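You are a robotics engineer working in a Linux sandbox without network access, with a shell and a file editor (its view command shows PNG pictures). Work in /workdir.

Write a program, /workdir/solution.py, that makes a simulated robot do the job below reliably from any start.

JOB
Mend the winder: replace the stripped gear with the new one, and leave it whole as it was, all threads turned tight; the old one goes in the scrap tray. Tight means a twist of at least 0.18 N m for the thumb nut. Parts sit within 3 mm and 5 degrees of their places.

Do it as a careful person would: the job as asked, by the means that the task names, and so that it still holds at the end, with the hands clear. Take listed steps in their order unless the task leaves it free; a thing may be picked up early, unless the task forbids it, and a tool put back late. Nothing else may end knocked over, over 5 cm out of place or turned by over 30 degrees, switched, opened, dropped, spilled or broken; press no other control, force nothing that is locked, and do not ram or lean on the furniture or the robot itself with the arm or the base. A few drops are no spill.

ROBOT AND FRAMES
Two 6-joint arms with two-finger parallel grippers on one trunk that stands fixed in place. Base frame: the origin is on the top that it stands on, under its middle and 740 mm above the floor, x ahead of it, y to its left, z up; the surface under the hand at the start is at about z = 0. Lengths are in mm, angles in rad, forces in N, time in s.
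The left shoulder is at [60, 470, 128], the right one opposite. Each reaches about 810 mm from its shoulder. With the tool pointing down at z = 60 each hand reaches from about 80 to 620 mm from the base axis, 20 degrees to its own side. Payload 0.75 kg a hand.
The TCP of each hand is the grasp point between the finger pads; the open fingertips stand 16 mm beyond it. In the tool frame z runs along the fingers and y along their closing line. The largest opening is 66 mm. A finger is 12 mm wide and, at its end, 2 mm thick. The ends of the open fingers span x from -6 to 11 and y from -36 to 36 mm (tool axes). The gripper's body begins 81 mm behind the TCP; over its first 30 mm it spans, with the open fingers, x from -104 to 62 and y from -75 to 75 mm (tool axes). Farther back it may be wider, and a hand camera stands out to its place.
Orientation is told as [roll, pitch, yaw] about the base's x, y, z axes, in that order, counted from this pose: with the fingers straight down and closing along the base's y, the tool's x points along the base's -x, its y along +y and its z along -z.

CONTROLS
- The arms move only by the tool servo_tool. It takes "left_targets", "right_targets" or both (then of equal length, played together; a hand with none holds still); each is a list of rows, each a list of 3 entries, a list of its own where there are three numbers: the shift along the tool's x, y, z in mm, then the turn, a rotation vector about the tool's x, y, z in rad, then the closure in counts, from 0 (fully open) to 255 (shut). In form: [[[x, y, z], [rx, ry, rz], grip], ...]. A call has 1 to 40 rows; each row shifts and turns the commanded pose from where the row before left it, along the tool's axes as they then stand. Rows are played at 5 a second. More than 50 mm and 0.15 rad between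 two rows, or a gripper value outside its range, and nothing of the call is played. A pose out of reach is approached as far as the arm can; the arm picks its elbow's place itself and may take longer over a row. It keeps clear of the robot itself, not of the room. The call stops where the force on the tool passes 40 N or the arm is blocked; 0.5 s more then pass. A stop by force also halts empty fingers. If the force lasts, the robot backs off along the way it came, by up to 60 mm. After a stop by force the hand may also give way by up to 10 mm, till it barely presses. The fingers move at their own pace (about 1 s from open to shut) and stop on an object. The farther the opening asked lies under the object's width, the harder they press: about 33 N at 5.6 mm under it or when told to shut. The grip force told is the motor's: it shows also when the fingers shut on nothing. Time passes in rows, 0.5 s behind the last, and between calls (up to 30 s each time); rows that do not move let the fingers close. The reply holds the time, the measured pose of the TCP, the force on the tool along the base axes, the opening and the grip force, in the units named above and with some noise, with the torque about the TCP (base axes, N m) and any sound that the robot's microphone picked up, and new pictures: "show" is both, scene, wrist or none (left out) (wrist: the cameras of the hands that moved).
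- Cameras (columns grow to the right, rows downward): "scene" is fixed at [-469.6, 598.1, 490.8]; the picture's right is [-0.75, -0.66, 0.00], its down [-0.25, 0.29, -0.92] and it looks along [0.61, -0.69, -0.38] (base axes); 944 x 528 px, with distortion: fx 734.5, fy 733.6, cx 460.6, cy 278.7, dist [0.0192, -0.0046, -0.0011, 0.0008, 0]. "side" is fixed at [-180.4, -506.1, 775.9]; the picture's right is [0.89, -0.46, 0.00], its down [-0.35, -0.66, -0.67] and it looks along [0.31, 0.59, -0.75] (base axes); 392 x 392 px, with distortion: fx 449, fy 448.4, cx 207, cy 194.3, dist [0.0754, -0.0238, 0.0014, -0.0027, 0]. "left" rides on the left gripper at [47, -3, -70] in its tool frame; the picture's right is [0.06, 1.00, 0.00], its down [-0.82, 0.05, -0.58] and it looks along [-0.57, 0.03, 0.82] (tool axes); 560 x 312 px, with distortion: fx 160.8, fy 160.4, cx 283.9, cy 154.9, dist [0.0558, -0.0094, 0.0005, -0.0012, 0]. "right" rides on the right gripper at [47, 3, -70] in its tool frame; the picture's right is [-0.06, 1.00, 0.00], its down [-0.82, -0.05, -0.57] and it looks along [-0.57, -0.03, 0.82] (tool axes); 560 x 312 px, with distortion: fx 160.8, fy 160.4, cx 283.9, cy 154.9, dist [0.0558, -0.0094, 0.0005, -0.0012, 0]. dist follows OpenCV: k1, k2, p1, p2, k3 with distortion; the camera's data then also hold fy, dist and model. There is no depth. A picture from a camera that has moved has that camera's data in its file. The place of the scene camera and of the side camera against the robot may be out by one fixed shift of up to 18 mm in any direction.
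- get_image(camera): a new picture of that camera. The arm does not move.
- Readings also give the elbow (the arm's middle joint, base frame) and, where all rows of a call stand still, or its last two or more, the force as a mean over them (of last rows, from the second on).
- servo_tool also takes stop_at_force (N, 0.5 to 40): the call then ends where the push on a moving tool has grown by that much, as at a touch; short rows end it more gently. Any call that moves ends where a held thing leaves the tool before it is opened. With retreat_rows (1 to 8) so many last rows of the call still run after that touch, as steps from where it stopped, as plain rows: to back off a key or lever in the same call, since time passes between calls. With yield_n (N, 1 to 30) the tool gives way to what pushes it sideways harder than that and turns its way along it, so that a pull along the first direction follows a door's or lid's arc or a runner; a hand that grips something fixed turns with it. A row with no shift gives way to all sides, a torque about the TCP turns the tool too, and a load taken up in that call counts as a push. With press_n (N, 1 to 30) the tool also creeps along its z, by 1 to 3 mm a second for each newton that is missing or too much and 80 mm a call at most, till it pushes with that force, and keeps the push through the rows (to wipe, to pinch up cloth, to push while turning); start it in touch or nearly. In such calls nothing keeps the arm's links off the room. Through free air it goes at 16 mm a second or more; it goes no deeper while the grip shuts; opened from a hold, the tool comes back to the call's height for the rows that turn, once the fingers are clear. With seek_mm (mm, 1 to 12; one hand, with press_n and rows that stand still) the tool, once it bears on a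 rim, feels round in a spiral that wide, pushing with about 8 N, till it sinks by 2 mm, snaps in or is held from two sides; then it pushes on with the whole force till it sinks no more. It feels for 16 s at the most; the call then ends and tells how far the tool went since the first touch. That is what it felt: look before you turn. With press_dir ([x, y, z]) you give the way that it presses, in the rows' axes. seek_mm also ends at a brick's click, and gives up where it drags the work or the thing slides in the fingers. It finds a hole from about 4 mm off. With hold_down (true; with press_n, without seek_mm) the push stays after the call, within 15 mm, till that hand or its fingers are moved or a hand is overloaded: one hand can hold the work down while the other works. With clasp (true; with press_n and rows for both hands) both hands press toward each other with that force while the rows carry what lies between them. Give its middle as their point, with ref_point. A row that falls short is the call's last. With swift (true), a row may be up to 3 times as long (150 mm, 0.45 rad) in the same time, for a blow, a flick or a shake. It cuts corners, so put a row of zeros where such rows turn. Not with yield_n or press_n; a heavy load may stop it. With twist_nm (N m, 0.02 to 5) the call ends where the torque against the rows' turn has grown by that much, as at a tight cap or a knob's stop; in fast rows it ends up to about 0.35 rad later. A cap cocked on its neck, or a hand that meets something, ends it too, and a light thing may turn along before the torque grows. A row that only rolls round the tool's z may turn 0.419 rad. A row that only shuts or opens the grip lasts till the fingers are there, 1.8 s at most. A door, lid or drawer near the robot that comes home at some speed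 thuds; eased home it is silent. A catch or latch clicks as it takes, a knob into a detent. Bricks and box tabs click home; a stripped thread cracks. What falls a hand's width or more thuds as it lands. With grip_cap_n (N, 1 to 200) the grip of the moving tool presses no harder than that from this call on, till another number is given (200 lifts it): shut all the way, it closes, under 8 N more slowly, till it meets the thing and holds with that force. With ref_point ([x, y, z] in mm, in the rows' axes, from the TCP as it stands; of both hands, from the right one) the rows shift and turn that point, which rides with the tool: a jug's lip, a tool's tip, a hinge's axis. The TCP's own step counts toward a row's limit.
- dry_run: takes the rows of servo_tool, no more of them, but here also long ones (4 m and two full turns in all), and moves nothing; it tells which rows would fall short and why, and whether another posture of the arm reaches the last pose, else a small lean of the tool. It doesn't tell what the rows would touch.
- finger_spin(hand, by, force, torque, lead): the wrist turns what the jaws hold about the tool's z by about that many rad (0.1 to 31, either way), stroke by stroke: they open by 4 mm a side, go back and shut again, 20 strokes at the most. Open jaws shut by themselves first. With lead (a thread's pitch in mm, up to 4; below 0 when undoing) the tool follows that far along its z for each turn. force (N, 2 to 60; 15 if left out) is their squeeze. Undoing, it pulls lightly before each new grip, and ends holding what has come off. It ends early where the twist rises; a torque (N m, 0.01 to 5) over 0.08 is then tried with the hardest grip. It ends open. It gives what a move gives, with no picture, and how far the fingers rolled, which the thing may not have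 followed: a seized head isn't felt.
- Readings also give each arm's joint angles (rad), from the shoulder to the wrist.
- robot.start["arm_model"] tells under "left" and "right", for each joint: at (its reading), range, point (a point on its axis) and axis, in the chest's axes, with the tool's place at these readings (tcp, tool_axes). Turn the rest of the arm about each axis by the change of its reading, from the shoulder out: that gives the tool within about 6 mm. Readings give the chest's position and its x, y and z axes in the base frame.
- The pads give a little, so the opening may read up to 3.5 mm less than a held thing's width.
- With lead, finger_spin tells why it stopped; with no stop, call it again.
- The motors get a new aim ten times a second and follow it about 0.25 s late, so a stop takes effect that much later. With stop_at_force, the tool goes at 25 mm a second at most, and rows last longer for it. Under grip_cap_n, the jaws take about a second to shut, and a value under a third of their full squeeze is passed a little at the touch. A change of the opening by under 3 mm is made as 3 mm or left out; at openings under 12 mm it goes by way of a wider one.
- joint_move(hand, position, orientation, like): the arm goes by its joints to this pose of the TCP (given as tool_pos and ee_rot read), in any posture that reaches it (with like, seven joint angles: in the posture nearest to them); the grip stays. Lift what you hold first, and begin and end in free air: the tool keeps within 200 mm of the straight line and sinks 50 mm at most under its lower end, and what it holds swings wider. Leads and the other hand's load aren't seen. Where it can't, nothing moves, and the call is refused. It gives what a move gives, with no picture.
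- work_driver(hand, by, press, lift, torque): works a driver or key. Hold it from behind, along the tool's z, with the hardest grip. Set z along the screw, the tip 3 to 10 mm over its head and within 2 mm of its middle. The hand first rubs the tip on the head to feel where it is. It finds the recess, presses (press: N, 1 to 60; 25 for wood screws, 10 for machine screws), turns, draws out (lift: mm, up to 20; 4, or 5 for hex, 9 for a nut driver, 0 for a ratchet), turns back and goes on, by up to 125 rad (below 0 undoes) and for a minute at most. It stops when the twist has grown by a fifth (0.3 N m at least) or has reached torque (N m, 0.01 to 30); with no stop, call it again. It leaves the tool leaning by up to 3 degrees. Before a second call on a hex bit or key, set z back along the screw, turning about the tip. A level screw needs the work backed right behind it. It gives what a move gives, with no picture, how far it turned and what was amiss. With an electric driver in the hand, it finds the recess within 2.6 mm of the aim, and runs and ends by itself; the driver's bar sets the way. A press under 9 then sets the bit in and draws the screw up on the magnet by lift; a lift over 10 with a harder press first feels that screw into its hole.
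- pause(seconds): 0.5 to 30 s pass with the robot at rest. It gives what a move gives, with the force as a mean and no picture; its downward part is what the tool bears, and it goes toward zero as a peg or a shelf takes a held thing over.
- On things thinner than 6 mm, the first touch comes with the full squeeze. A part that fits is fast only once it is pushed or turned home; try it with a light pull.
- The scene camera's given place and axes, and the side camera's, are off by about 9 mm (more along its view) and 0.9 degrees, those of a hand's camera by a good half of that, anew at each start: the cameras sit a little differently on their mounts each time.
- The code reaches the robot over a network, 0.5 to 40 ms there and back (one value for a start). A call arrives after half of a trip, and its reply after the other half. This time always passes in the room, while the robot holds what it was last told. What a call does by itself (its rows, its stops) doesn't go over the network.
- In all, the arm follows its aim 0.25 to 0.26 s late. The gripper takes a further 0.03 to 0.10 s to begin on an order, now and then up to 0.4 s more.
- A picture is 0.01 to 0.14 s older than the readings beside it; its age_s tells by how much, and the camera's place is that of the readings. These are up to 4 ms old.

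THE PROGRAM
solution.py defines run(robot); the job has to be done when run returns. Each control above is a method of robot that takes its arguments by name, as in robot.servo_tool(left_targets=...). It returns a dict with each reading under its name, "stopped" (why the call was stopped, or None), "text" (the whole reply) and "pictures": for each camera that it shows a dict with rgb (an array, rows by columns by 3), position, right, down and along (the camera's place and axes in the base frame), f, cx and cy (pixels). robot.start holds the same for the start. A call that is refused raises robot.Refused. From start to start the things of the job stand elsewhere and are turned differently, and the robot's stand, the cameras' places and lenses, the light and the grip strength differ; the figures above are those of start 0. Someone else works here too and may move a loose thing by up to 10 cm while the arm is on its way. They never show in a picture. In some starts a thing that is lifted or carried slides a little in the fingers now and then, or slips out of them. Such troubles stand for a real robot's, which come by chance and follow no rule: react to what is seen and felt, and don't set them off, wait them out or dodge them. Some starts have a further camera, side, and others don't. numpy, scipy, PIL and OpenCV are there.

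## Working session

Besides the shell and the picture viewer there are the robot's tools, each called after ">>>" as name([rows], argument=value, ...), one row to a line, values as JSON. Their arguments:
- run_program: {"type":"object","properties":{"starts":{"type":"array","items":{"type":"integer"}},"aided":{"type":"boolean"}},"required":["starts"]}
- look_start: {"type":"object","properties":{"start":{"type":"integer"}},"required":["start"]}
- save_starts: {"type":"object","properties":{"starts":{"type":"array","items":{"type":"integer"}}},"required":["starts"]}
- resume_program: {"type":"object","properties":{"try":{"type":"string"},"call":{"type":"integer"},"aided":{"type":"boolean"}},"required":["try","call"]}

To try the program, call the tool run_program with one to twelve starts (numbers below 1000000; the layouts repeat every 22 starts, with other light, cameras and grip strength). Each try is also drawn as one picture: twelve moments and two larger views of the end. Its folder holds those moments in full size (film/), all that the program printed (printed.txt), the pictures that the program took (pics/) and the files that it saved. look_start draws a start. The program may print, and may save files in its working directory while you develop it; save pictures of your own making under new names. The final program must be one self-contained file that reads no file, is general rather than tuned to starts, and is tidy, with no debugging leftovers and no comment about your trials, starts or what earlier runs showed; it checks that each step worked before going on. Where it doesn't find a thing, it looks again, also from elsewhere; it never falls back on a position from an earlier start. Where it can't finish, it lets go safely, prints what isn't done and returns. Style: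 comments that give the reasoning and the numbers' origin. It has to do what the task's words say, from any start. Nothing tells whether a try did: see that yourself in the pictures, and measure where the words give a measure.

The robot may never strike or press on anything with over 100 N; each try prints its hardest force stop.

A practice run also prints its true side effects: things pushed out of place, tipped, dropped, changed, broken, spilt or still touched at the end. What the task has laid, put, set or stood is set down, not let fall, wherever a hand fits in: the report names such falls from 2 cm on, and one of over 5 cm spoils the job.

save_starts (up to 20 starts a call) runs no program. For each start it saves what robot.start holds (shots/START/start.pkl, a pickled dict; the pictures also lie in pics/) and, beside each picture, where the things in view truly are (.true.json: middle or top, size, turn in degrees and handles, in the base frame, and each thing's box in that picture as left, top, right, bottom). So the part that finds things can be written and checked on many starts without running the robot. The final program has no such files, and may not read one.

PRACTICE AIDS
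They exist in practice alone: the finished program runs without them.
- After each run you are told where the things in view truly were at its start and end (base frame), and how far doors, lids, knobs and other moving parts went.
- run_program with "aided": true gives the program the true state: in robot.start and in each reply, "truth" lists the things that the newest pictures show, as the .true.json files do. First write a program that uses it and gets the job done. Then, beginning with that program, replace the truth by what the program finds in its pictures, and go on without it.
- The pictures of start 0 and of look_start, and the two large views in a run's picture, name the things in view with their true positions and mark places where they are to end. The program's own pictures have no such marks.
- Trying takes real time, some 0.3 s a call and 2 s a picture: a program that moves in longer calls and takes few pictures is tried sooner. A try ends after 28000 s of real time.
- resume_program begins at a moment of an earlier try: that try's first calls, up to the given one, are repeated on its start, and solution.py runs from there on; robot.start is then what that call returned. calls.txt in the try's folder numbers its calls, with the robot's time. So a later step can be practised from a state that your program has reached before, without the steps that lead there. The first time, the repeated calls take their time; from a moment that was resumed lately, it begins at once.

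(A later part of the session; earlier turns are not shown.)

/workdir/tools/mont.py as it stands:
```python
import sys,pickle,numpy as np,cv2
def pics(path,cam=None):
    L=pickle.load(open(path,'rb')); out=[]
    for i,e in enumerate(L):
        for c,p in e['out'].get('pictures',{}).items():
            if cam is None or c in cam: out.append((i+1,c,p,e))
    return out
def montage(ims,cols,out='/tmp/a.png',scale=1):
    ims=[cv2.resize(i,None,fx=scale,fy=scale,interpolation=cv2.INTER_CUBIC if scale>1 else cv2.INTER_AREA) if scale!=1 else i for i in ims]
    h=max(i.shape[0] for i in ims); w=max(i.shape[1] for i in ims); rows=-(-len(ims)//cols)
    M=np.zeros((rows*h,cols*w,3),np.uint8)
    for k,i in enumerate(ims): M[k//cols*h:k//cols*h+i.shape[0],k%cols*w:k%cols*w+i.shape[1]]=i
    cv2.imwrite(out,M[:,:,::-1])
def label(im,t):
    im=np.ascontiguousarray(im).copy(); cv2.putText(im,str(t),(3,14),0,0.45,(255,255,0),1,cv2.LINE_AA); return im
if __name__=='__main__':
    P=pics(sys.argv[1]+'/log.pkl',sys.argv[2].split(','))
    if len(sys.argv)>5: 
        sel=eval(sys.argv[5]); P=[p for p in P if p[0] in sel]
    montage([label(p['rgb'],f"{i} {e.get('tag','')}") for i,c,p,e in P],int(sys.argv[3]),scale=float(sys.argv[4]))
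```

View /tmp/a.png

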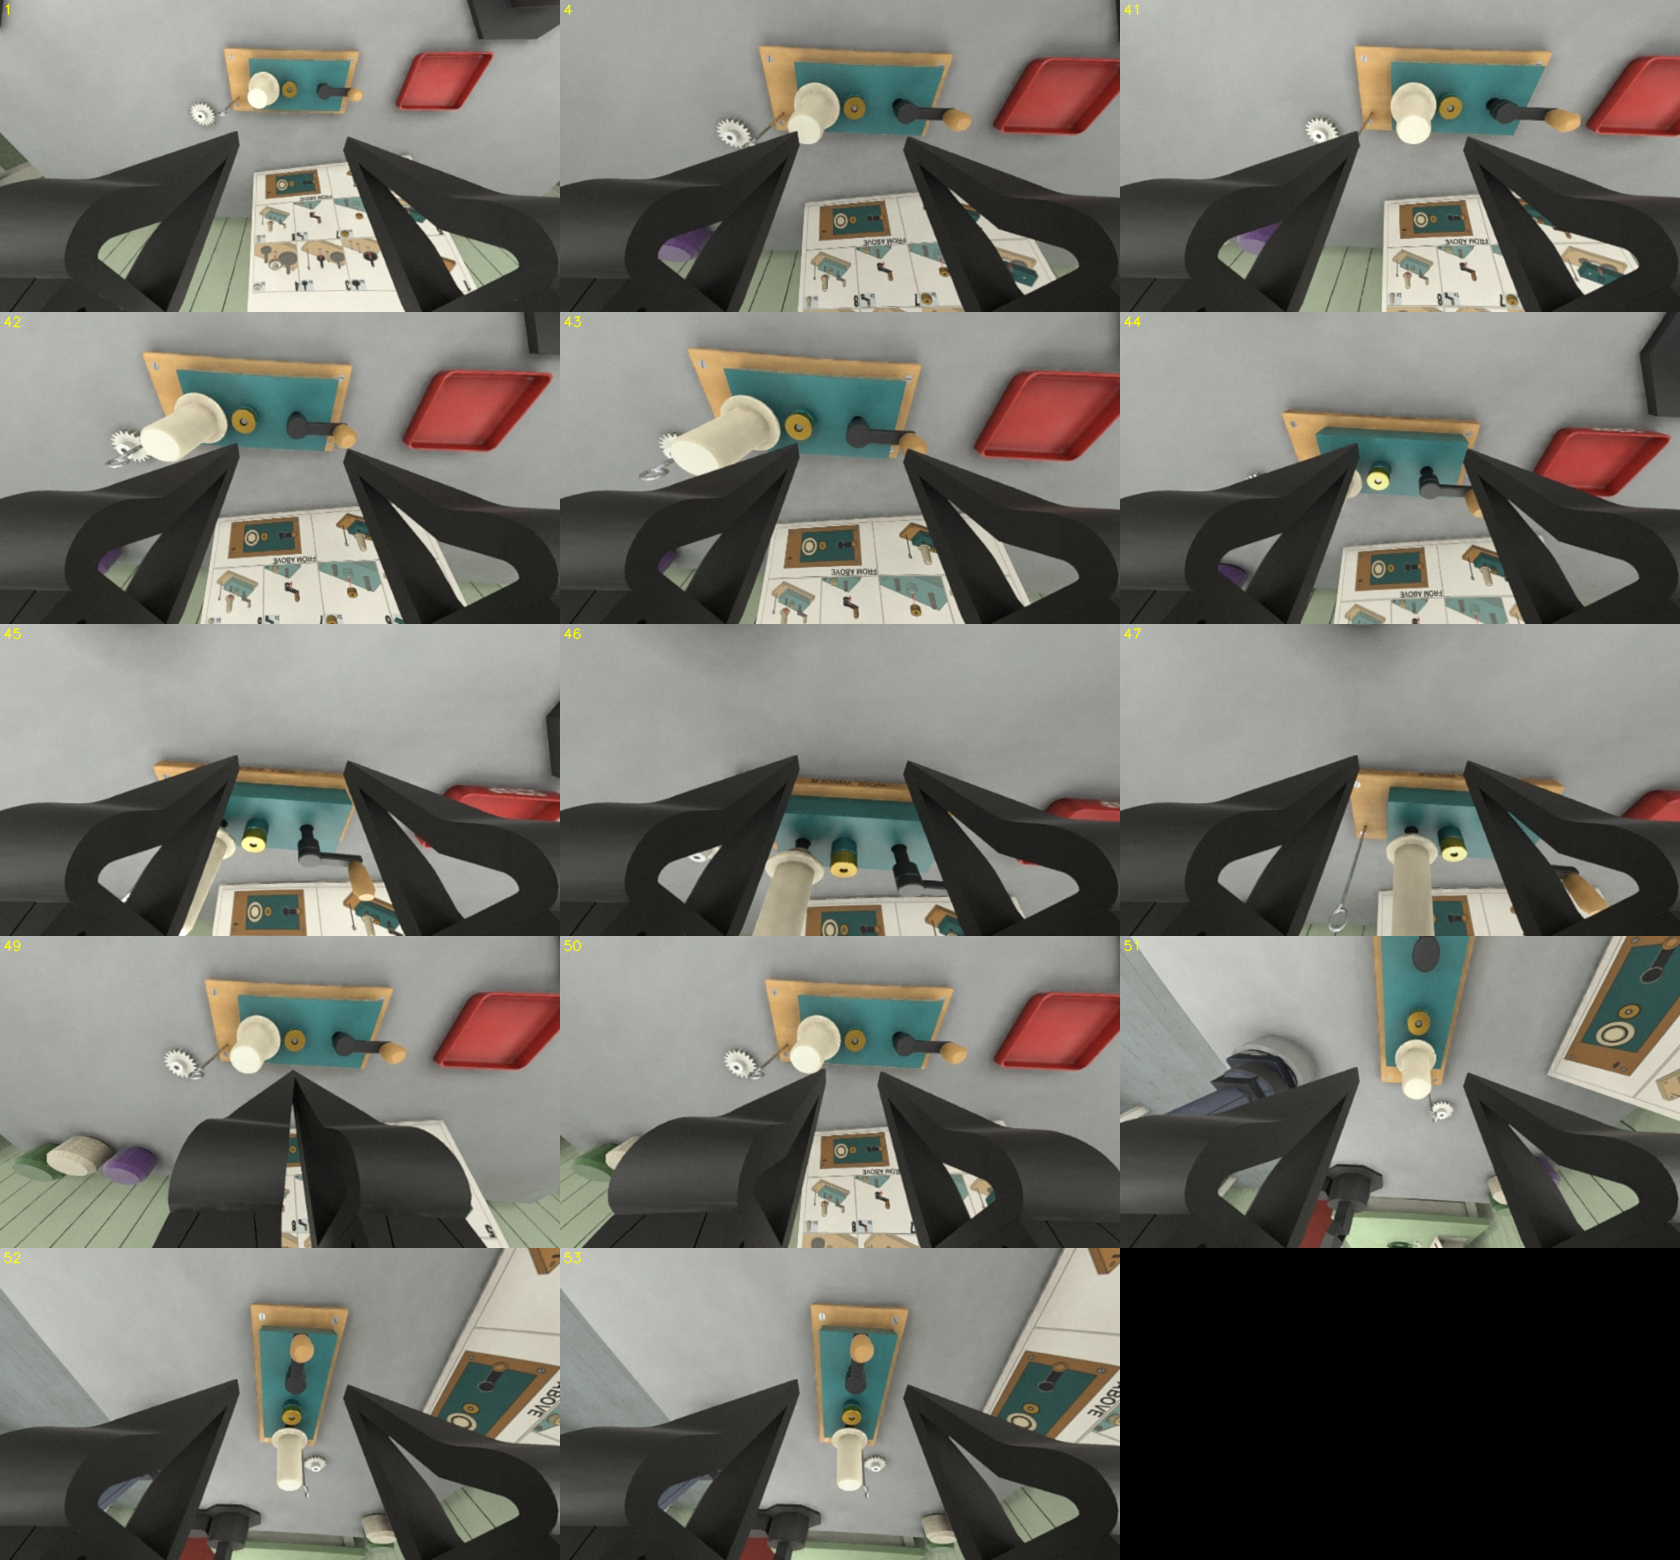

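```bash
cd /workdir; cat > tools/zoom.py <<'EOF'
import sys,numpy as np,cv2
sys.path.insert(0,'/workdir/tools')
from mont import *
def zoom(im,box,s,grid=10):
    x0,y0,x1,y1=box
    z=cv2.resize(im[y0:y1,x0:x1],None,fx=s,fy=s,interpolation=cv2.INTER_CUBIC).copy()
    if grid:
      for x in range(-(-x0//grid)*grid,x1,grid):
        X=int((x-x0+.5)*s); cv2.line(z,(X,0),(X,5),(255,255,0)); 
        if x%(2*grid)==0: cv2.putText(z,str(x),(X-12,17),0,.4,(255,255,0),1,cv2.LINE_AA)
      for y in range(-(-y0//grid)*grid,y1,grid):
        Y=int((y-y0+.5)*s); cv2.line(z,(0,Y),(5,Y),(255,255,0)); cv2.putText(z,str(y),(7,Y+4),0,.4,(255,255,0),1,cv2.LINE_AA)
    return z
EOF
python3 -c "
import sys; sys.path.insert(0,'tools')
from zoom import *
P={i:p for i,c,p,e in pics('runs/003_start5/log.pkl',['left'])}
montage([zoom(P[43]['rgb'],(70,20,390,180),5),zoom(P[46]['rgb'],(130,140,450,312),5)],1)
"
```

```text
(no output)
```

View /tmp/a.png

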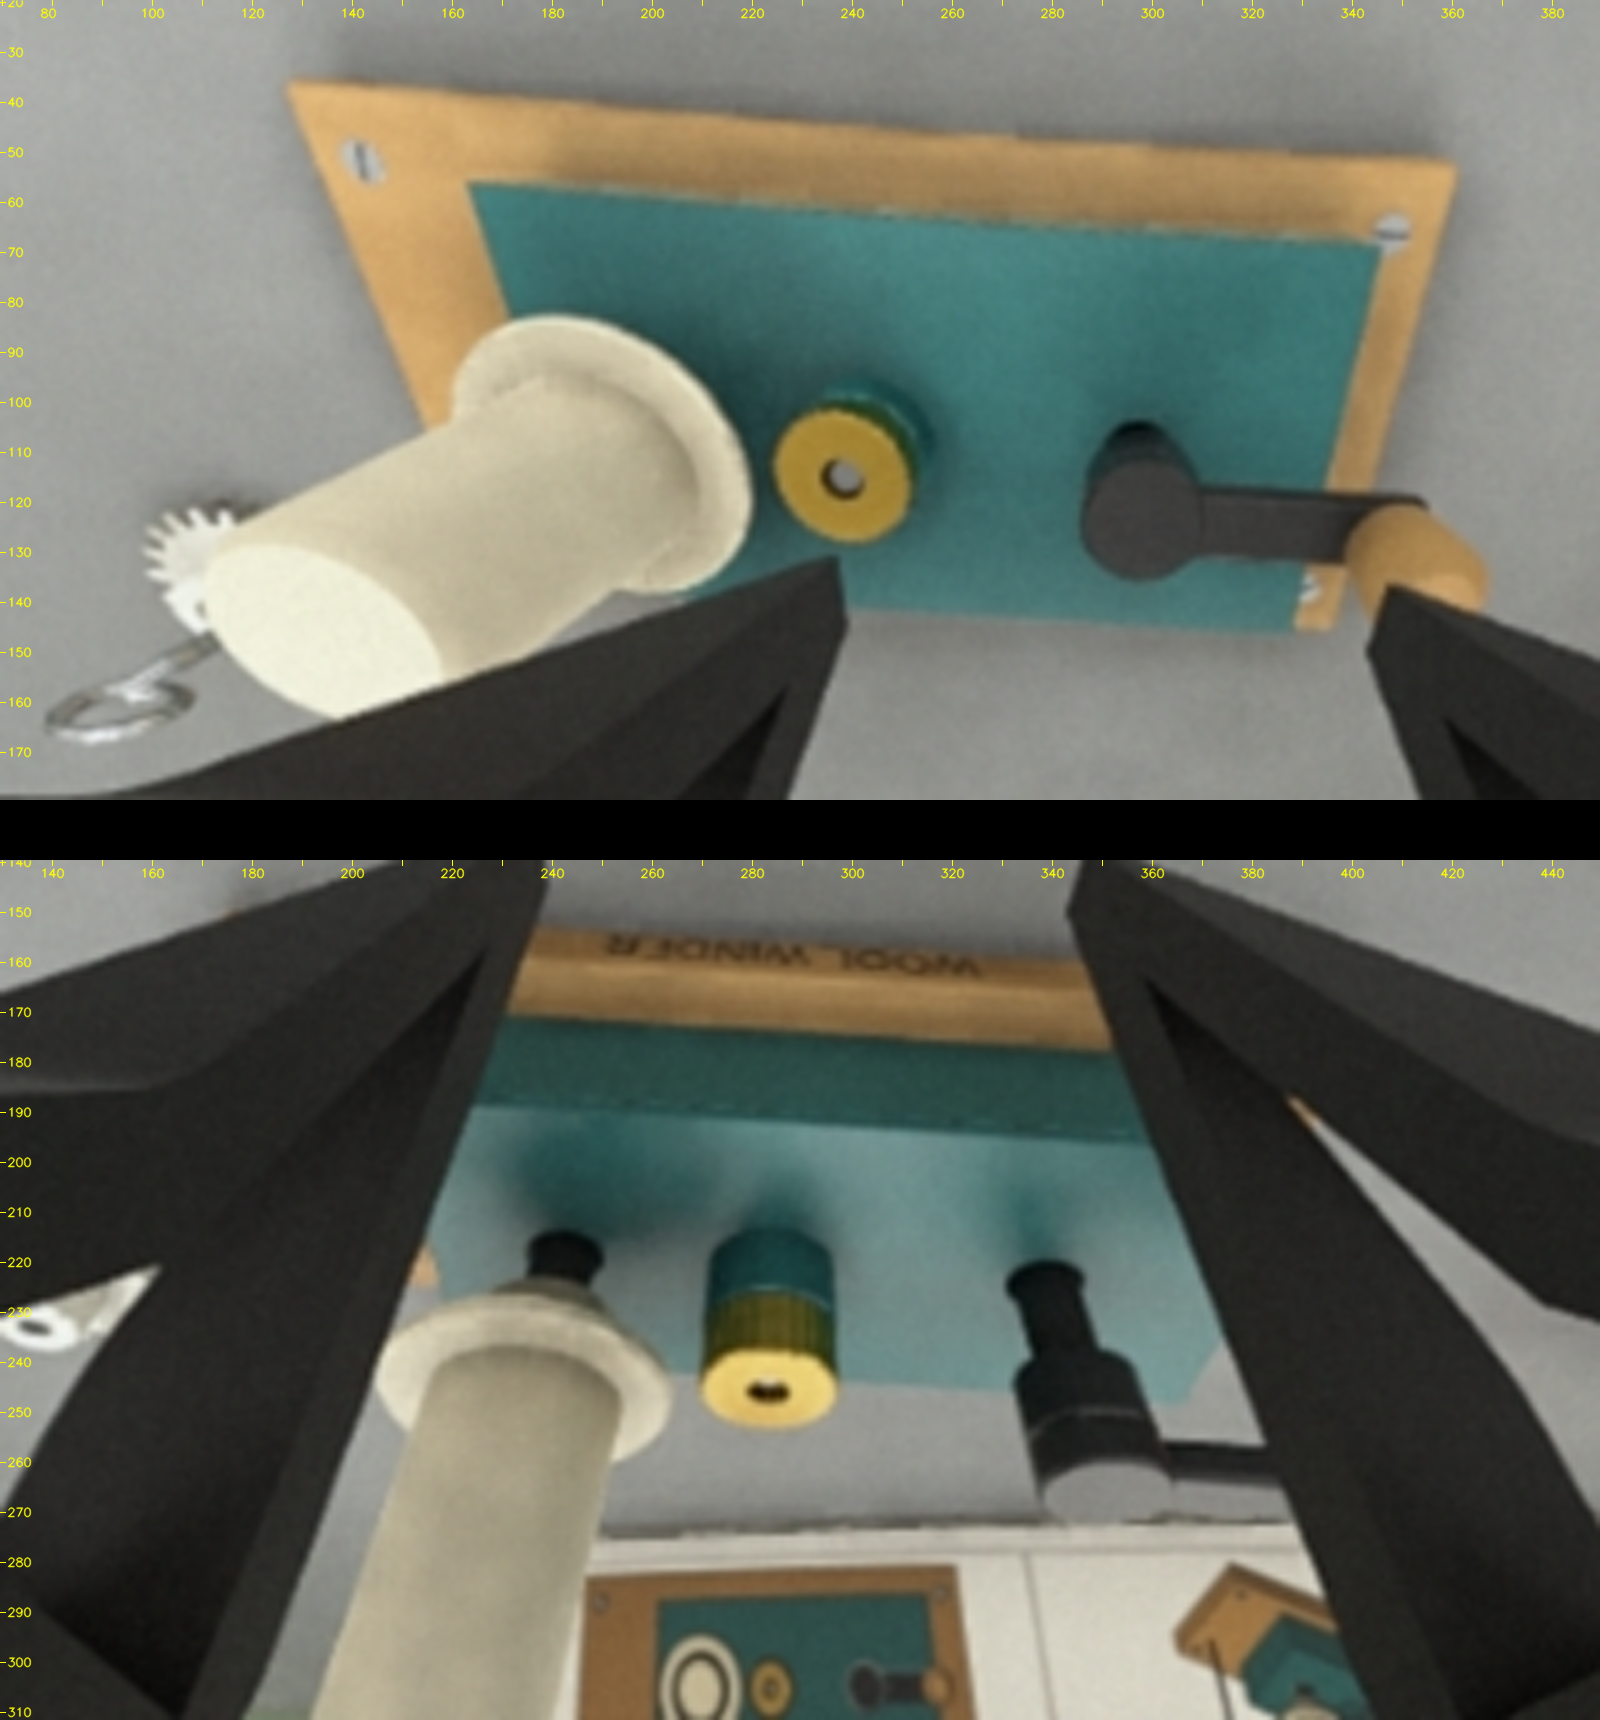

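```bash
cd /workdir; cat > tools/geo.py <<'EOF'
import numpy as np, cv2
from scipy.spatial.transform import Rotation as Rot
from scipy.optimize import least_squares
np.set_printoptions(precision=3, suppress=True, linewidth=160)
R0=np.diag([-1.,1,-1])
def rpy(r,p,y): return Rot.from_euler('xyz',[r,p,y]).as_matrix()@R0
def rv(R): return Rot.from_matrix(R).as_rotvec()
def ex(v): return Rot.from_rotvec(v).as_matrix()
def T(R=None,p=(0,0,0)):
    M=np.eye(4); M[:3,3]=p
    if R is not None: M[:3,:3]=R
    return M
def inv(M): return T(M[:3,:3].T,-M[:3,:3].T@M[:3,3])
def ap(M,P): return np.asarray(P,float)@M[:3,:3].T+M[:3,3]
def D(x): return T(ex(x[3:]),x[:3])
def camT(p):
    R=np.stack([p['right'],p['down'],p['along']],1); return T(Rot.from_matrix(R).as_matrix(),p['position'])
def proj(p,X):
    z=np.maximum(X[...,2],1e-3); x=X[...,0]/z; y=X[...,1]/z; r=np.minimum(x*x+y*y,5.); k1,k2,p1,p2,k3=p['dist']
    g=1+r*(k1+r*(k2+r*k3))
    return np.stack([p['f']*(x*g+2*p1*x*y+p2*(r+2*x*x))+p['cx'],p['fy']*(y*g+p1*(r+2*y*y)+2*p2*x*y)+p['cy']],-1)
def rays(p,uv):
    K=np.array([[p['f'],0,p['cx']],[0,p['fy'],p['cy']],[0,0,1]])
    n=cv2.undistortPointsIter(np.asarray(uv,float).reshape(-1,1,2),K,np.array(p['dist'],float),None,None,(3,30,1e-9)).reshape(-1,2)
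    return np.c_[n,np.ones(len(n))]
def onplane(p,C,uv,z):
    d=rays(p,uv)@C[:3,:3].T; return C[:3,3]+d*((z-C[2,3])/d[:,2])[:,None]
# primitives: ('box',x0,x1,y0,y1,z0,z1) ('cyl',x,y,z0,r0,z1,r1)
def samples(pr,eye,n=24):
    "points, tangents, face-visible flag"
    if pr[0]=='box':
        lo=np.array(pr[1:7:2],float); hi=np.array(pr[2:7:2],float); P=[];Tn=[];V=[]
        s=(np.arange(n)+.5)/n
        for a in range(3):
            b,c=(a+1)%3,(a+2)%3
            for sb in (0,1):
                for sc in (0,1):
                    ss=s if a<2 else np.array([.3,.5,.7])
                    q=np.zeros((len(ss),3)); q[:,a]=lo[a]+(hi[a]-lo[a])*ss; q[:,b]=(lo,hi)[sb][b]; q[:,c]=(lo,hi)[sc][c]
                    vb=(eye[b]-q[0,b])*(2*sb-1)>0; vc=(eye[c]-q[0,c])*(2*sc-1)>0
                    P.append(q); Tn.append(np.tile(np.eye(3)[a],(len(ss),1))); V.append(np.full(len(ss),int(vb)+int(vc)))
        return np.vstack(P),np.vstack(Tn),np.concatenate(V)
    _,x,y,z0,r0,z1,r1=pr[:7]; c=np.array([x,y,0.]); a=np.arange(n)*2*np.pi/n; u=np.c_[np.cos(a),np.sin(a),0*a]; t=np.c_[-np.sin(a),np.cos(a),0*a]
    k=(r0-r1)/(z1-z0); nrm=u+[0,0,k]; P=[];Tn=[];V=[]
    for z,r,sg in((z0,r0,-1),(z1,r1,1)):
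        q=c+u*r+[0,0,z]; P.append(q); Tn.append(t); V.append((((eye-q)*nrm).sum(1)>0).astype(int)+int((eye[2]-z)*sg>0))
    e=eye-c; d=np.hypot(e[0],e[1]); cs=(r0-k*(e[2]-z0))/max(d,1e-6); s=(np.arange(6)+.5)/6
    for sg in(-1,1):
        b=np.arctan2(e[1],e[0])+sg*np.arccos(np.clip(cs,-1,1)); w=np.array([np.cos(b),np.sin(b),0])
        A=c+w*r0+[0,0,z0]; B=c+w*r1+[0,0,z1]
        P.append(A+np.outer(s,B-A)); Tn.append(np.tile((B-A)/np.linalg.norm(B-A),(6,1))); V.append(np.full(6,int(abs(cs)<.95)))
    return np.vstack(P),np.vstack(Tn),np.concatenate(V)
def hidden(pr,eye,P,m=-0.15):
    d=P-eye; d=np.where(np.abs(d)<1e-9,1e-9,d); L=np.linalg.norm(d,axis=1); end=1-0.6/L
    if pr[0]=='box':
        lo=np.array(pr[1:7:2],float)-m; hi=np.array(pr[2:7:2],float)+m
        a=(lo-eye)/d; b=(hi-eye)/d
        return np.maximum(np.minimum(a,b).max(1),0)<np.minimum(np.maximum(a,b).min(1),end)
    _,x,y,z0,r0,z1,r1=pr[:7]
    a=(z0-m-eye[2])/d[:,2]; b=(z1+m-eye[2])/d[:,2]; t0=np.maximum(np.minimum(a,b),0); t1=np.minimum(np.maximum(a,b),end)
    k=(r1-r0)/(z1-z0); e=eye[:2]-[x,y]; ra=r0+m+k*(eye[2]-z0); rb=k*d[:,2]
    A=(d[:,:2]**2).sum(1)-rb**2; B=d[:,:2]@e-ra*rb; C=e@e-ra**2
    f=lambda t:A*t*t+2*B*t+C
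    tm=np.clip(-B/np.where(np.abs(A)<1e-9,1e-9,A),t0,t1)
    return (t0<t1)&(np.minimum(np.minimum(f(t0),f(t1)),f(tm))<0)
def search(img,uv,nr,w):
    s=np.arange(-w-1,w+1.01,.25); tg=np.c_[-nr[:,1],nr[:,0]]; pf=0
    for o in(-1,0,1):
        q=(uv+o*tg)[:,None]+s[None,:,None]*nr[:,None]
        pf=pf+cv2.remap(img,q[...,0].astype(np.float32),q[...,1].astype(np.float32),cv2.INTER_CUBIC,borderMode=cv2.BORDER_REPLICATE)/3
    g=np.linalg.norm(pf[:,4:]-pf[:,:-4],axis=2); s=s[2:-2]
    pk=(g[:,1:-1]>=g[:,:-2])&(g[:,1:-1]>g[:,2:]); sc=g[:,1:-1]*pk*np.exp(-.5*(s[1:-1]/w)**2)
    i=sc.argmax(1)+1; k=np.arange(len(i)); a,b,c=g[k,i-1],g[k,i],g[k,i+1]
    return s[i]+.25*.5*(a-c)/np.minimum(a-2*b+c,-1e-6),b*(sc.max(1)>0)
def draw(p,pts,box=None,s=4,found=None):
    im=p['rgb']; x0,y0,x1,y1=box or (0,0,im.shape[1],im.shape[0])
    z=cv2.resize(im[y0:y1,x0:x1],None,fx=s,fy=s,interpolation=cv2.INTER_CUBIC).copy()
    for P,col in((pts,(255,0,255)),(found,(0,255,0))):
        if P is not None:
            for u in P:
                if np.abs(u).max()<3000: cv2.circle(z,(int(((u[0]-x0+.5)*s-.5)*16),int(((u[1]-y0+.5)*s-.5)*16)),18,col,-1,cv2.LINE_AA,4)
    return z
EOF
cat > tools/cal1.py <<'EOF'
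import sys; sys.path.insert(0,'/workdir/tools')
from geo import *; from mont import *
P={i:(p,e) for i,c,p,e in pics('runs/003_start5/log.pkl',['left'])}
p=P[43][0]; C=camT(p); W=T(None,[235,100,0]); C=inv(W)@C
# hand-picked points in picture 43
uv=np.array([[163,56],[346.5,68],[328.3,146],[238.2,114.8],[126.8,36],[361,52],[335.2,145.5],[142,52],[348,66.3],[331.5,137.5]])
def res(x):
    Cx=C@D(x[:6]); zt,hx,y0,y1=x[6:]
    X=np.array([[-44,-74,zt],[-44,104,zt],[44,104,zt],[0,0,71],[-hx,y0,16],[-hx,y1,16],[hx,y1,16]])
    return np.r_[(proj(p,ap(inv(Cx),X))-uv[:7]).ravel(),x[:3]/30,x[3:6]*3,(zt-47)/3]
r=least_squares(res,[0,0,0,0,0,0,47,60,-120,120]); print(r.x,r.fun)
Cx=C@D(r.x[:6]); print(onplane(p,Cx,uv[7:],16)); print(Cx[:3,3]-C[:3,3],np.degrees(rv(Cx[:3,:3]@C[:3,:3].T)))
EOF
python3 tools/cal1.py
```

```text
[  -4.534   -3.359  -11.283    0.047   -0.051   -0.019   45.526   57.384 -125.307  123.293] [ 0.018 -0.051 -0.019  0.148 -0.141  0.492  0.081  0.     0.014 -0.152 -0.419 -0.178  0.609 -0.267 -0.151 -0.112 -0.376  0.141 -0.153 -0.057 -0.491]
[[ -43.954 -115.917   16.   ]
 [ -43.769  113.82    16.   ]
 [  45.194  114.445   16.   ]]
[-8.991 -5.133  7.208] [-3.17   2.517 -0.798]
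```

```bash
cd /workdir; cat > tools/bundle.py <<'EOF'
import sys; sys.path.insert(0,'/workdir/tools')
from geo import *; from mont import *
def fingermask(rgb):
    g=cv2.GaussianBlur(rgb,(0,0),1).astype(int); d=((g.max(2)<85)&(g.max(2)-g.min(2)<14)).astype(np.uint8)
    d[:120]=0
    d=cv2.morphologyEx(d,cv2.MORPH_OPEN,np.ones((3,3),np.uint8))
    n,l=cv2.connectedComponents(d); keep=np.unique(l[-3:]); m=np.isin(l,keep[keep>0])
    return cv2.dilate(m.astype(np.uint8),np.ones((9,9),np.uint8))
def model_samples(M,C):
    # M: list of (prim, pose)
    Ps=[];Ts=[];Vs=[]
    for pr,B in M:
        P,Tn,V=samples(pr,ap(inv(B),C[:3,3])); Ps.append(ap(B,P)); Ts.append(Tn@B[:3,:3].T); Vs.append(V)
    return np.vstack(Ps),np.vstack(Ts),np.concatenate(Vs)
def corr(p,C,M,w,mask,thr=6):
    P,Tn,V=model_samples(M,C); ok=V>0
    for pr,B in M: ok&=~hidden(pr,ap(inv(B),C[:3,3]),ap(inv(B),P))
    Ci=inv(C); X=ap(Ci,P); uv=proj(p,X); t=proj(p,ap(Ci,P+.1*Tn))-uv; t/=np.linalg.norm(t,axis=1)[:,None]+1e-9; nr=np.c_[-t[:,1],t[:,0]]
    H,Wd=p['rgb'].shape[:2]
    ok&=(X[:,2]>10)&(uv[:,0]>3)&(uv[:,0]<Wd-4)&(uv[:,1]>3)&(uv[:,1]<H-4)
    i=np.flatnonzero(ok); i=i[mask[uv[i,1].round().astype(int),uv[i,0].round().astype(int)]==0]
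    if len(i)==0: return i,uv[i],nr[i],uv[i],np.zeros(0)
    s,g=search(p['rgb'].astype(np.float32),uv[i],nr[i],w)
    k=g>thr
    return i[k],(uv[i]+s[:,None]*nr[i])[k],nr[i][k],uv[i],np.clip(g[k]/30,0,1)*np.where(V[i][k]==1,1,.5)
def bundle(views,model,G,free,ws=(8,5,3,2,1.5,1.5),prior=3.,camfree=True):
    # views: list of dict(p,C,mask); model(G,view)->list
    G=dict(G); G0=dict(G)
    for it,w in enumerate(ws):
        cs=[corr(v['p'],v['C'],model(G,v),w,v['mask']) for v in views]
        fr=free if w<=3 else []
        for gn in range(3):
            nv=len(views); N=6*nv+len(fr); H=np.zeros((N,N)); b=np.zeros(N); allr=[]
            for k,(v,c) in enumerate(zip(views,cs)):
                def r(C,G,P=None):
                    if P is None: P=model_samples(model(G,v),v['C'])[0][c[0]]
                    return ((proj(v['p'],ap(inv(C),P))-c[1])*c[2]).sum(1)
                P=model_samples(model(G,v),v['C'])[0][c[0]]
                r0=r(v['C'],G,P); J=np.zeros((len(r0),N))
                for j in range(6):
                    d=np.zeros(6); d[j]=1e-2 if j<3 else 1e-4; J[:,6*k+j]=(r(v['C']@D(d),G,P)-r0)/d[j]
                for j,n in enumerate(fr):
                    G2=dict(G); G2[n]+=1e-2; J[:,6*nv+j]=(r(v['C'],G2)-r0)/1e-2
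                wt=c[4]/(1+(r0/(.25*w))**2)**2/.3**2; H+=J.T@(J*wt[:,None]); b+=J.T@(wt*r0); v['res']=r0
                H[6*k:6*k+6,6*k:6*k+6]+=np.diag([1/25]*3+[1/.03**2]*3)*(1 if camfree else 1e8)
            for j,n in enumerate(fr): H[6*nv+j,6*nv+j]+=1/prior**2; b[6*nv+j]+=(G[n]-G0[n])/prior**2
            x=-np.linalg.solve(H,b)
            for k,v in enumerate(views): v['C']=v['C']@D(x[6*k:6*k+6])
            for j,n in enumerate(fr): G[n]+=x[6*nv+j]
    sd=np.sqrt(np.diag(np.linalg.inv(H)))
    print(' '.join(f'{n}={G[n]:.2f}({sd[6*nv+j]:.2f})' for j,n in enumerate(free)))
    for v,c in zip(views,cs): v['c']=c
    return G
EOF
cat > tools/cal2.py <<'EOF'
from bundle import *
P={i:(p,e) for i,c,p,e in pics('runs/003_start5/log.pkl',['left'])}
W=T(None,[235,100,0]); I=np.eye(4)
G=dict(bx0=-57.5,bx1=57.5,by0=-125,by1=124,bz=16,cz=45.5,br=13,bz1=58.5,nr=13,nz=71,hr=12,hz0=64,hz1=85,sr=7,fr=27,fz0=67,fz1=71,kr0=19,kr1=16,kz=139,ur=12,aw=7,az0=75,az1=81,ay=112,py=102,pr=9,pz=111)
def model(G,v=None):
    g=G
    return [(pr,I) for pr in[('box',g['bx0'],g['bx1'],g['by0'],g['by1'],0,g['bz']),('box',-44,44,-74,104,g['bz'],g['cz']),('cyl',0,0,g['cz'],g['br'],g['bz1'],g['br']),('cyl',0,0,59,g['nr'],g['nz'],g['nr']),
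     ('cyl',0,60,g['hz0'],g['hr'],g['hz1'],g['hr']),('cyl',0,60,g['cz'],g['sr'],g['hz0'],g['sr']),('cyl',0,-45,g['fz0'],g['fr'],g['fz1'],g['fr']),('cyl',0,-45,g['fz1'],g['kr0'],g['kz'],g['kr1']),('cyl',0,-45,58,g['ur'],g['fz0'],g['ur']),
     ('box',-g['aw'],g['aw'],60,g['ay'],g['az0'],g['az1']),('cyl',0,g['py'],g['az1'],g['pr'],g['pz'],g['pr'])]]
views=[]
for i in [1,4,41,42,43,44,45,46,47,49,51,52]:
    p,e=P[i]; C0=inv(W)@camT(p)
    C=T(ex(np.radians([-3.17,2.5,-.8]))@C0[:3,:3],C0[:3,3]+[-9,-5,7.2])
    views.append(dict(i=i,p=p,C=C,C0=C0,mask=fingermask(p['rgb']),e=e))
G=bundle(views,model,G,list(G),ws=(8,8,5,5,3,3,2,2,1.5,1.5))
for v in views: print(v['i'],v['C'][:3,3]-v['C0'][:3,3],np.degrees(rv(v['C'][:3,:3]@v['C0'][:3,:3].T)),len(v['res']),np.median(np.abs(v['res'])).round(2))
V={v['i']:v for v in views}
montage([draw(V[i]['p'],V[i]['c'][3],b,3) for i,b in[(43,(90,20,390,180)),(46,(150,140,450,312)),(42,(90,20,390,180)),(52,(150,40,450,250))]],2)
EOF
PYTHONPATH=tools python3 tools/cal2.py
```

```text
Traceback (most recent call last):
  File "/workdir/tools/cal2.py", line 1, in <module>
    from bundle import *
  File "/workdir/tools/bundle.py", line 2, in <module>
    from geo import *; from mont import *
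    ^^^^^^^^^^^^^^^^^
  File "/workdir/tools/geo.py", line 1, in <module>
    import numpy as np, cv2
ModuleNotFoundError: No module named 'cv2'
```

View /tmp/a.png

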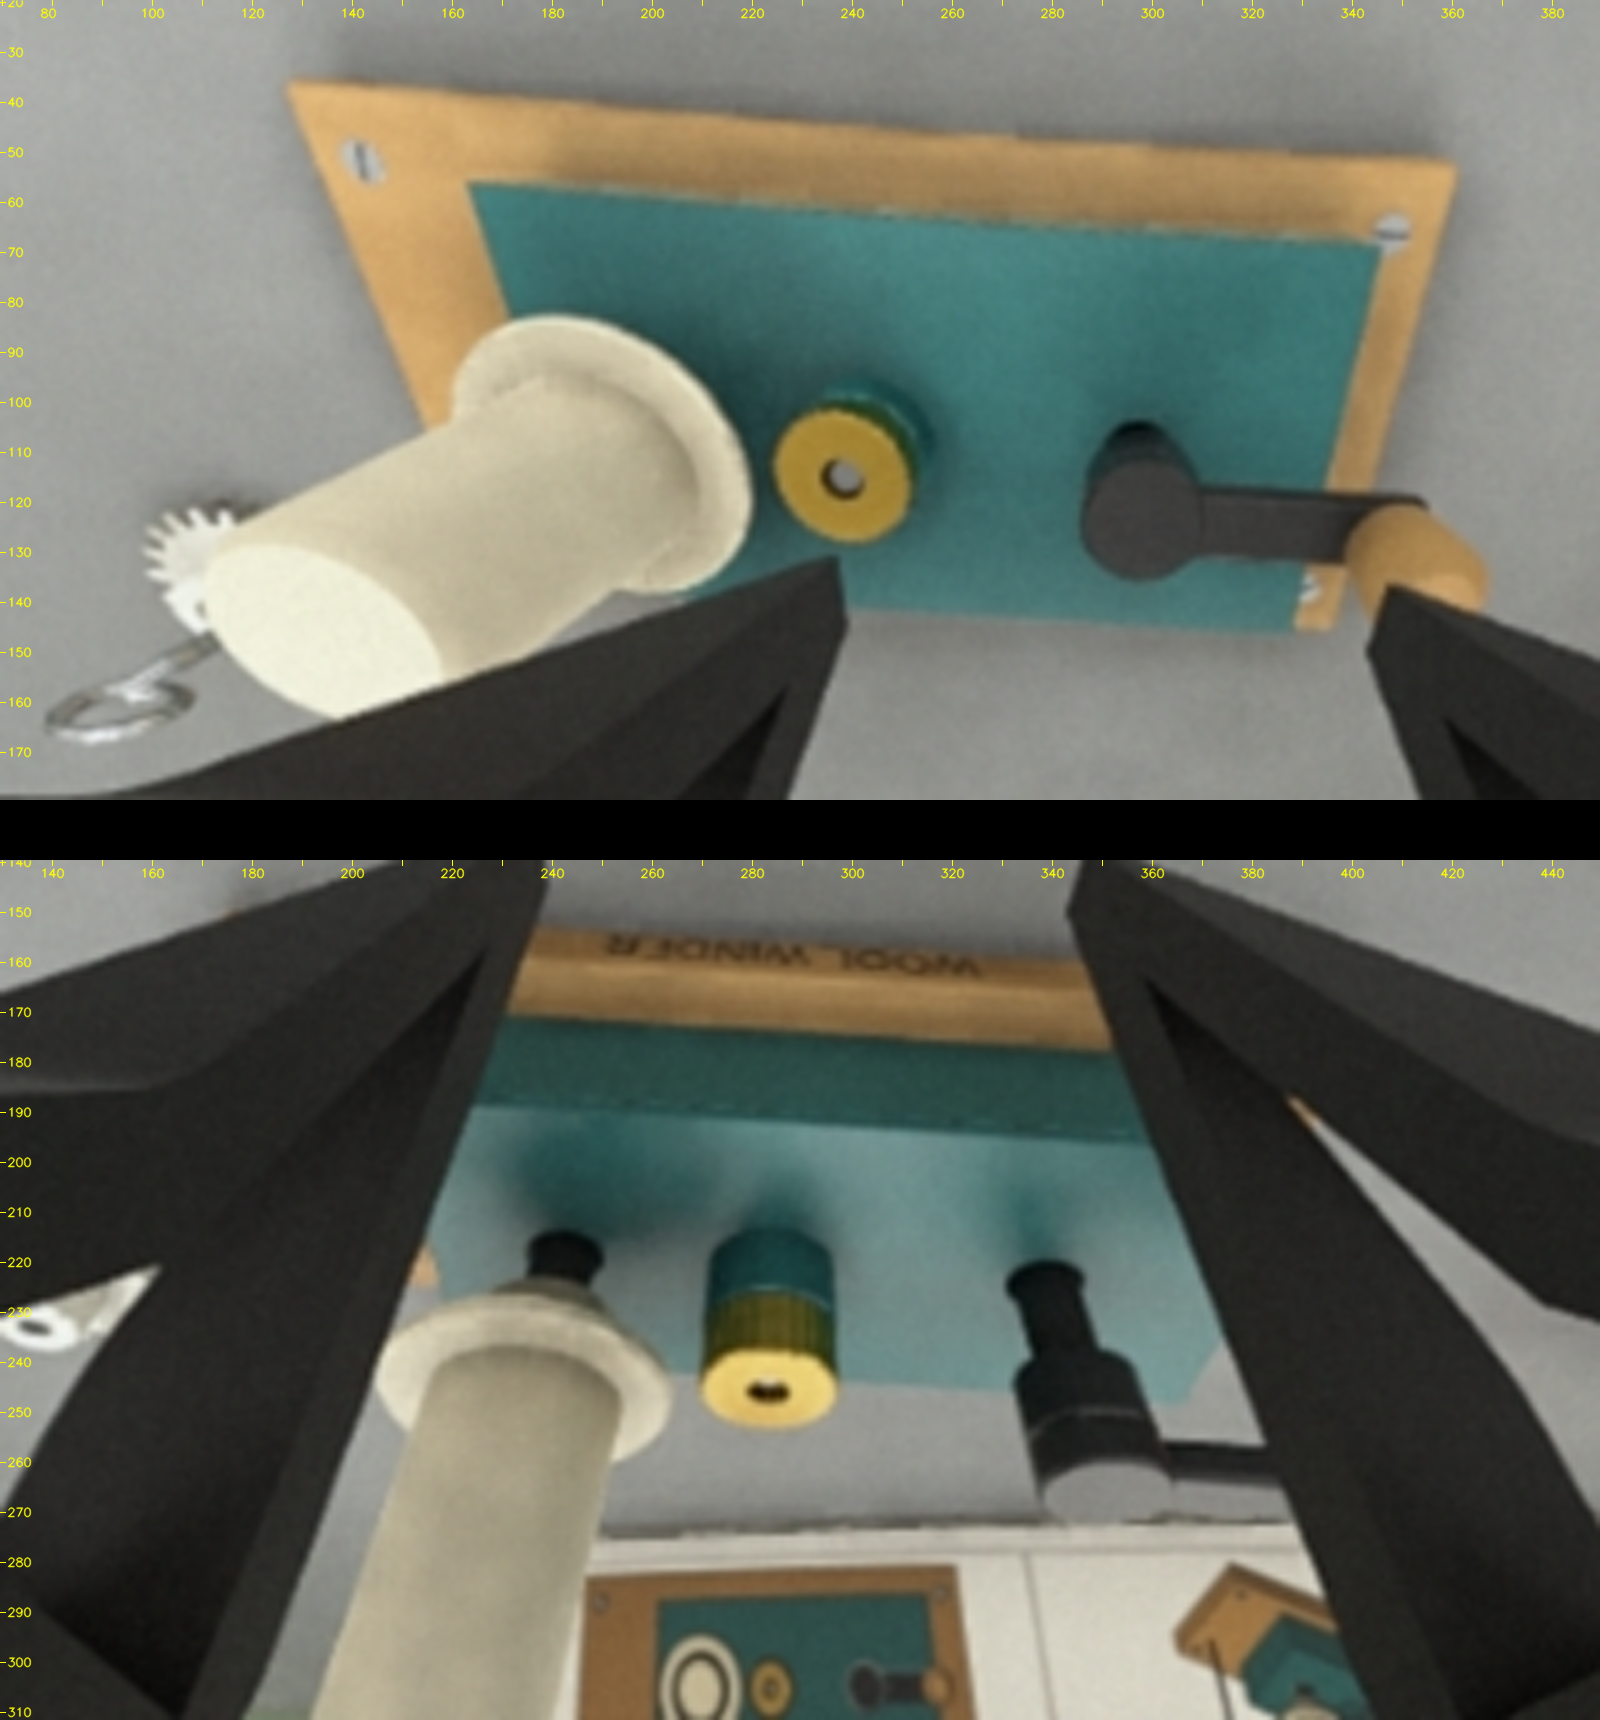

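```bash
cd /workdir; rm /tmp/a.png; python3 tools/cal2.py
```

```text
bx0=-57.42(0.05) bx1=57.07(0.11) by0=-124.02(0.11) by1=123.80(0.08) bz=15.45(0.14) cz=43.58(0.12) br=13.52(0.04) bz1=59.25(0.20) nr=13.16(0.03) nz=70.07(0.13) hr=11.82(0.03) hz0=64.86(0.23) hz1=83.28(0.15) sr=8.13(0.05) fr=27.16(0.03) fz0=71.98(0.20) fz1=73.37(0.14) kr0=17.81(0.06) kr1=15.19(0.05) kz=135.99(0.19) ur=13.65(0.21) aw=6.75(0.04) az0=77.91(0.17) az1=78.81(0.18) ay=112.47(0.09) py=102.90(0.10) pr=9.39(0.05) pz=109.76(0.19)
1 [-8.41  -1.831  6.503] [-2.591  2.521 -2.265] 497 0.18
4 [-10.353  -5.316   5.691] [-2.765  2.416 -1.1  ] 460 0.21
41 [-9.978 -5.337  5.731] [-2.562  2.493 -1.341] 465 0.18
42 [-11.283  -5.39    5.026] [-3.002  2.075 -0.874] 469 0.21
43 [-11.18   -5.817   4.737] [-2.969  1.888 -0.638] 425 0.21
44 [-11.064  -5.963   5.692] [-2.583  2.739 -0.588] 277 0.15
45 [-10.681  -8.037   6.467] [-1.949  3.178  0.021] 382 0.25
46 [-10.502  -7.308   5.933] [-2.08  3.03  0.09] 223 0.29
47 [-11.289  -6.809   5.722] [-2.019  2.839 -0.499] 267 0.24
49 [-11.178  -5.05    5.434] [-2.735  2.16  -1.28 ] 506 0.22
51 [-8.596  5.977  0.272] [-3.11   2.034 -1.319] 290 0.19
52 [-8.883  5.669 -1.928] [-5.301  1.79  -0.684] 467 0.42
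```

View /tmp/a.png

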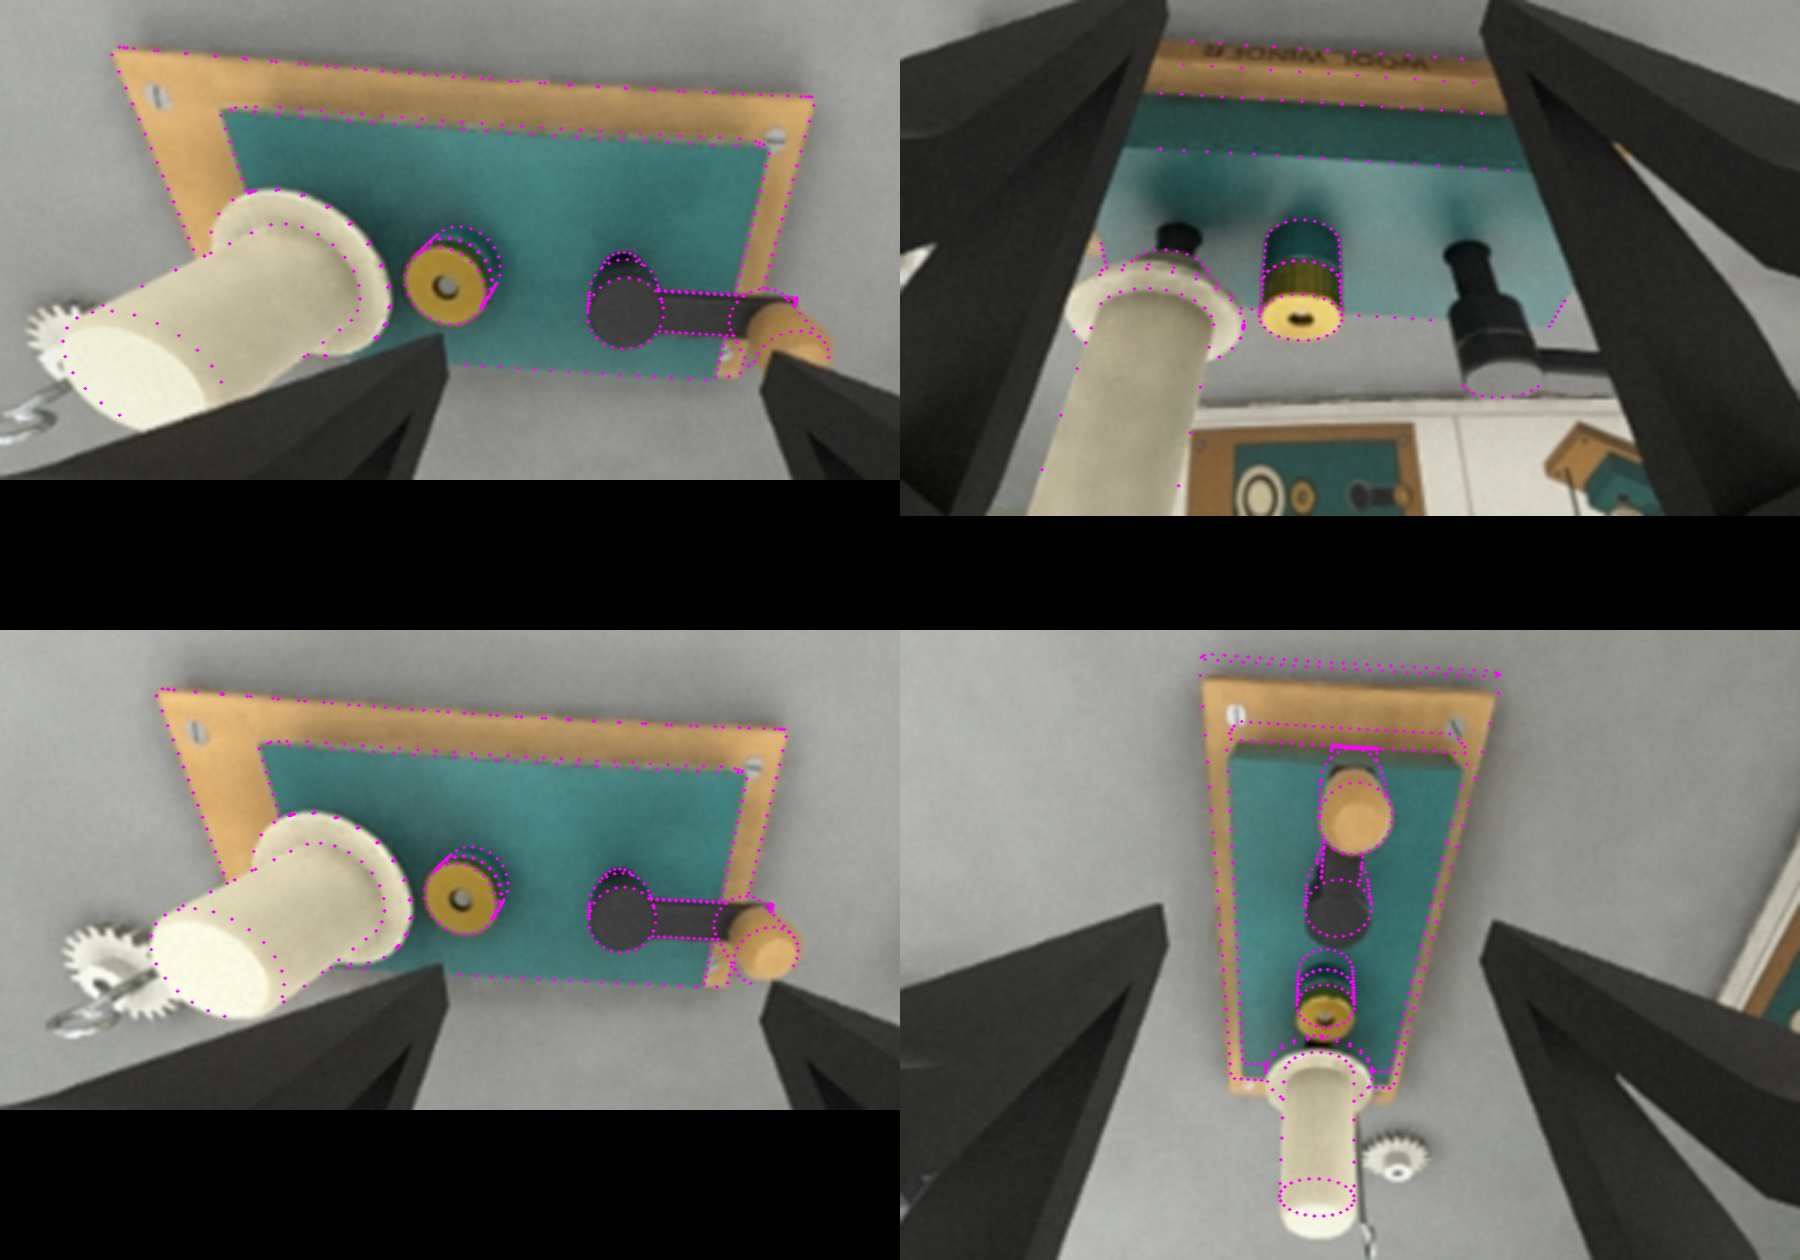

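```bash
cd /workdir; cat > tools/cal3.py <<'EOF'
from bundle import *
import pickle
V=[]
for s in range(40):
    d=pickle.load(open(f'shots/{s}/start.pkl','rb'))
    for h in('left','right'):
        p=d['pictures'][h]; H=T(rpy(*d[h+'_ee_rot']),d[h+'_tool_pos'])
        V.append(dict(s=s,h=h,ims=[(p,66.)],X0=inv(H)@camT(p)))
P={i:(p,e) for i,c,p,e in pics('runs/003_start5/log.pkl',['left'])}
V[10]['ims']+=[(P[49][0],0.),(P[50][0],33.),(P[45][0],66.)]
for v in V[:6]: print(v['s'],v['h'],v['X0'][:3,3],np.degrees(rv(v['X0'][:3,:3])),v['ims'][0][0]['f'],v['ims'][0][0]['cx'],v['ims'][0][0]['cy'],v['ims'][0][0]['dist'])
print('f range',min(v['ims'][0][0]['f'] for v in V),max(v['ims'][0][0]['f'] for v in V),set(v['ims'][0][0]['rgb'].shape for v in V))
def lines(G,w):
    Pp=[];Tn=[];N=[]
    for sg in(-1,1):
        for u in np.linspace(2,34,12):
            Pp.append([G['xn']+G['an']*u,sg*(w/2+G['t']+G['b']*u),16-u]); Tn.append([G['an'],sg*G['b'],-1])
        for u in np.linspace(2,50,14):
            Pp.append([-G['xf']-G['af']*u,sg*(w/2+G['c0']+G['c']*u),16-u]); Tn.append([-G['af'],sg*G['c'],-1])
        for x in(-3,-1,1,3):
            Pp.append([x,sg*(w/2+G['c0']),16]); Tn.append([1,0,0])
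    return np.array(Pp,float),np.array(Tn,float)
G=dict(xn=6,an=.15,t=2,b=.35,xf=6,af=.15,c=0,c0=0)
if __name__=='__main__':
  ims=[]
  for k in (0,1,10,21):
    v=V[k]; p=v['ims'][0][0]; ims.append(draw(p,proj(p,ap(inv(v['X0']),lines(G,66)[0])),(100,100,460,312),2))
  montage(ims,2)
EOF
python3 tools/cal3.py
```

```text
0 left [ 47.145  -2.504 -69.984] [-28.044 -26.43   83.537] 160.8 283.9 154.9 [ 0.056 -0.009  0.001 -0.001  0.   ]
0 right [ 47.584   3.392 -70.206] [-26.732 -28.565  90.152] 160.8 283.9 154.9 [ 0.056 -0.009  0.001 -0.001  0.   ]
1 left [ 47.151  -2.92  -70.077] [-28.151 -26.493  83.599] 160.8 283.9 154.9 [ 0.056 -0.009  0.001 -0.001  0.   ]
1 right [ 45.163   2.344 -67.29 ] [-26.982 -28.604  90.202] 160.8 283.9 154.9 [ 0.056 -0.009  0.001 -0.001  0.   ]
2 left [ 47.492  -2.85  -70.084] [-28.057 -26.419  83.672] 160.8 283.9 154.9 [ 0.056 -0.009  0.001 -0.001  0.   ]
2 right [ 47.082   2.927 -70.266] [-26.867 -28.635  90.243] 160.8 283.9 154.9 [ 0.056 -0.009  0.001 -0.001  0.   ]
f range 160.8 160.8 {(312, 560, 3)}
```

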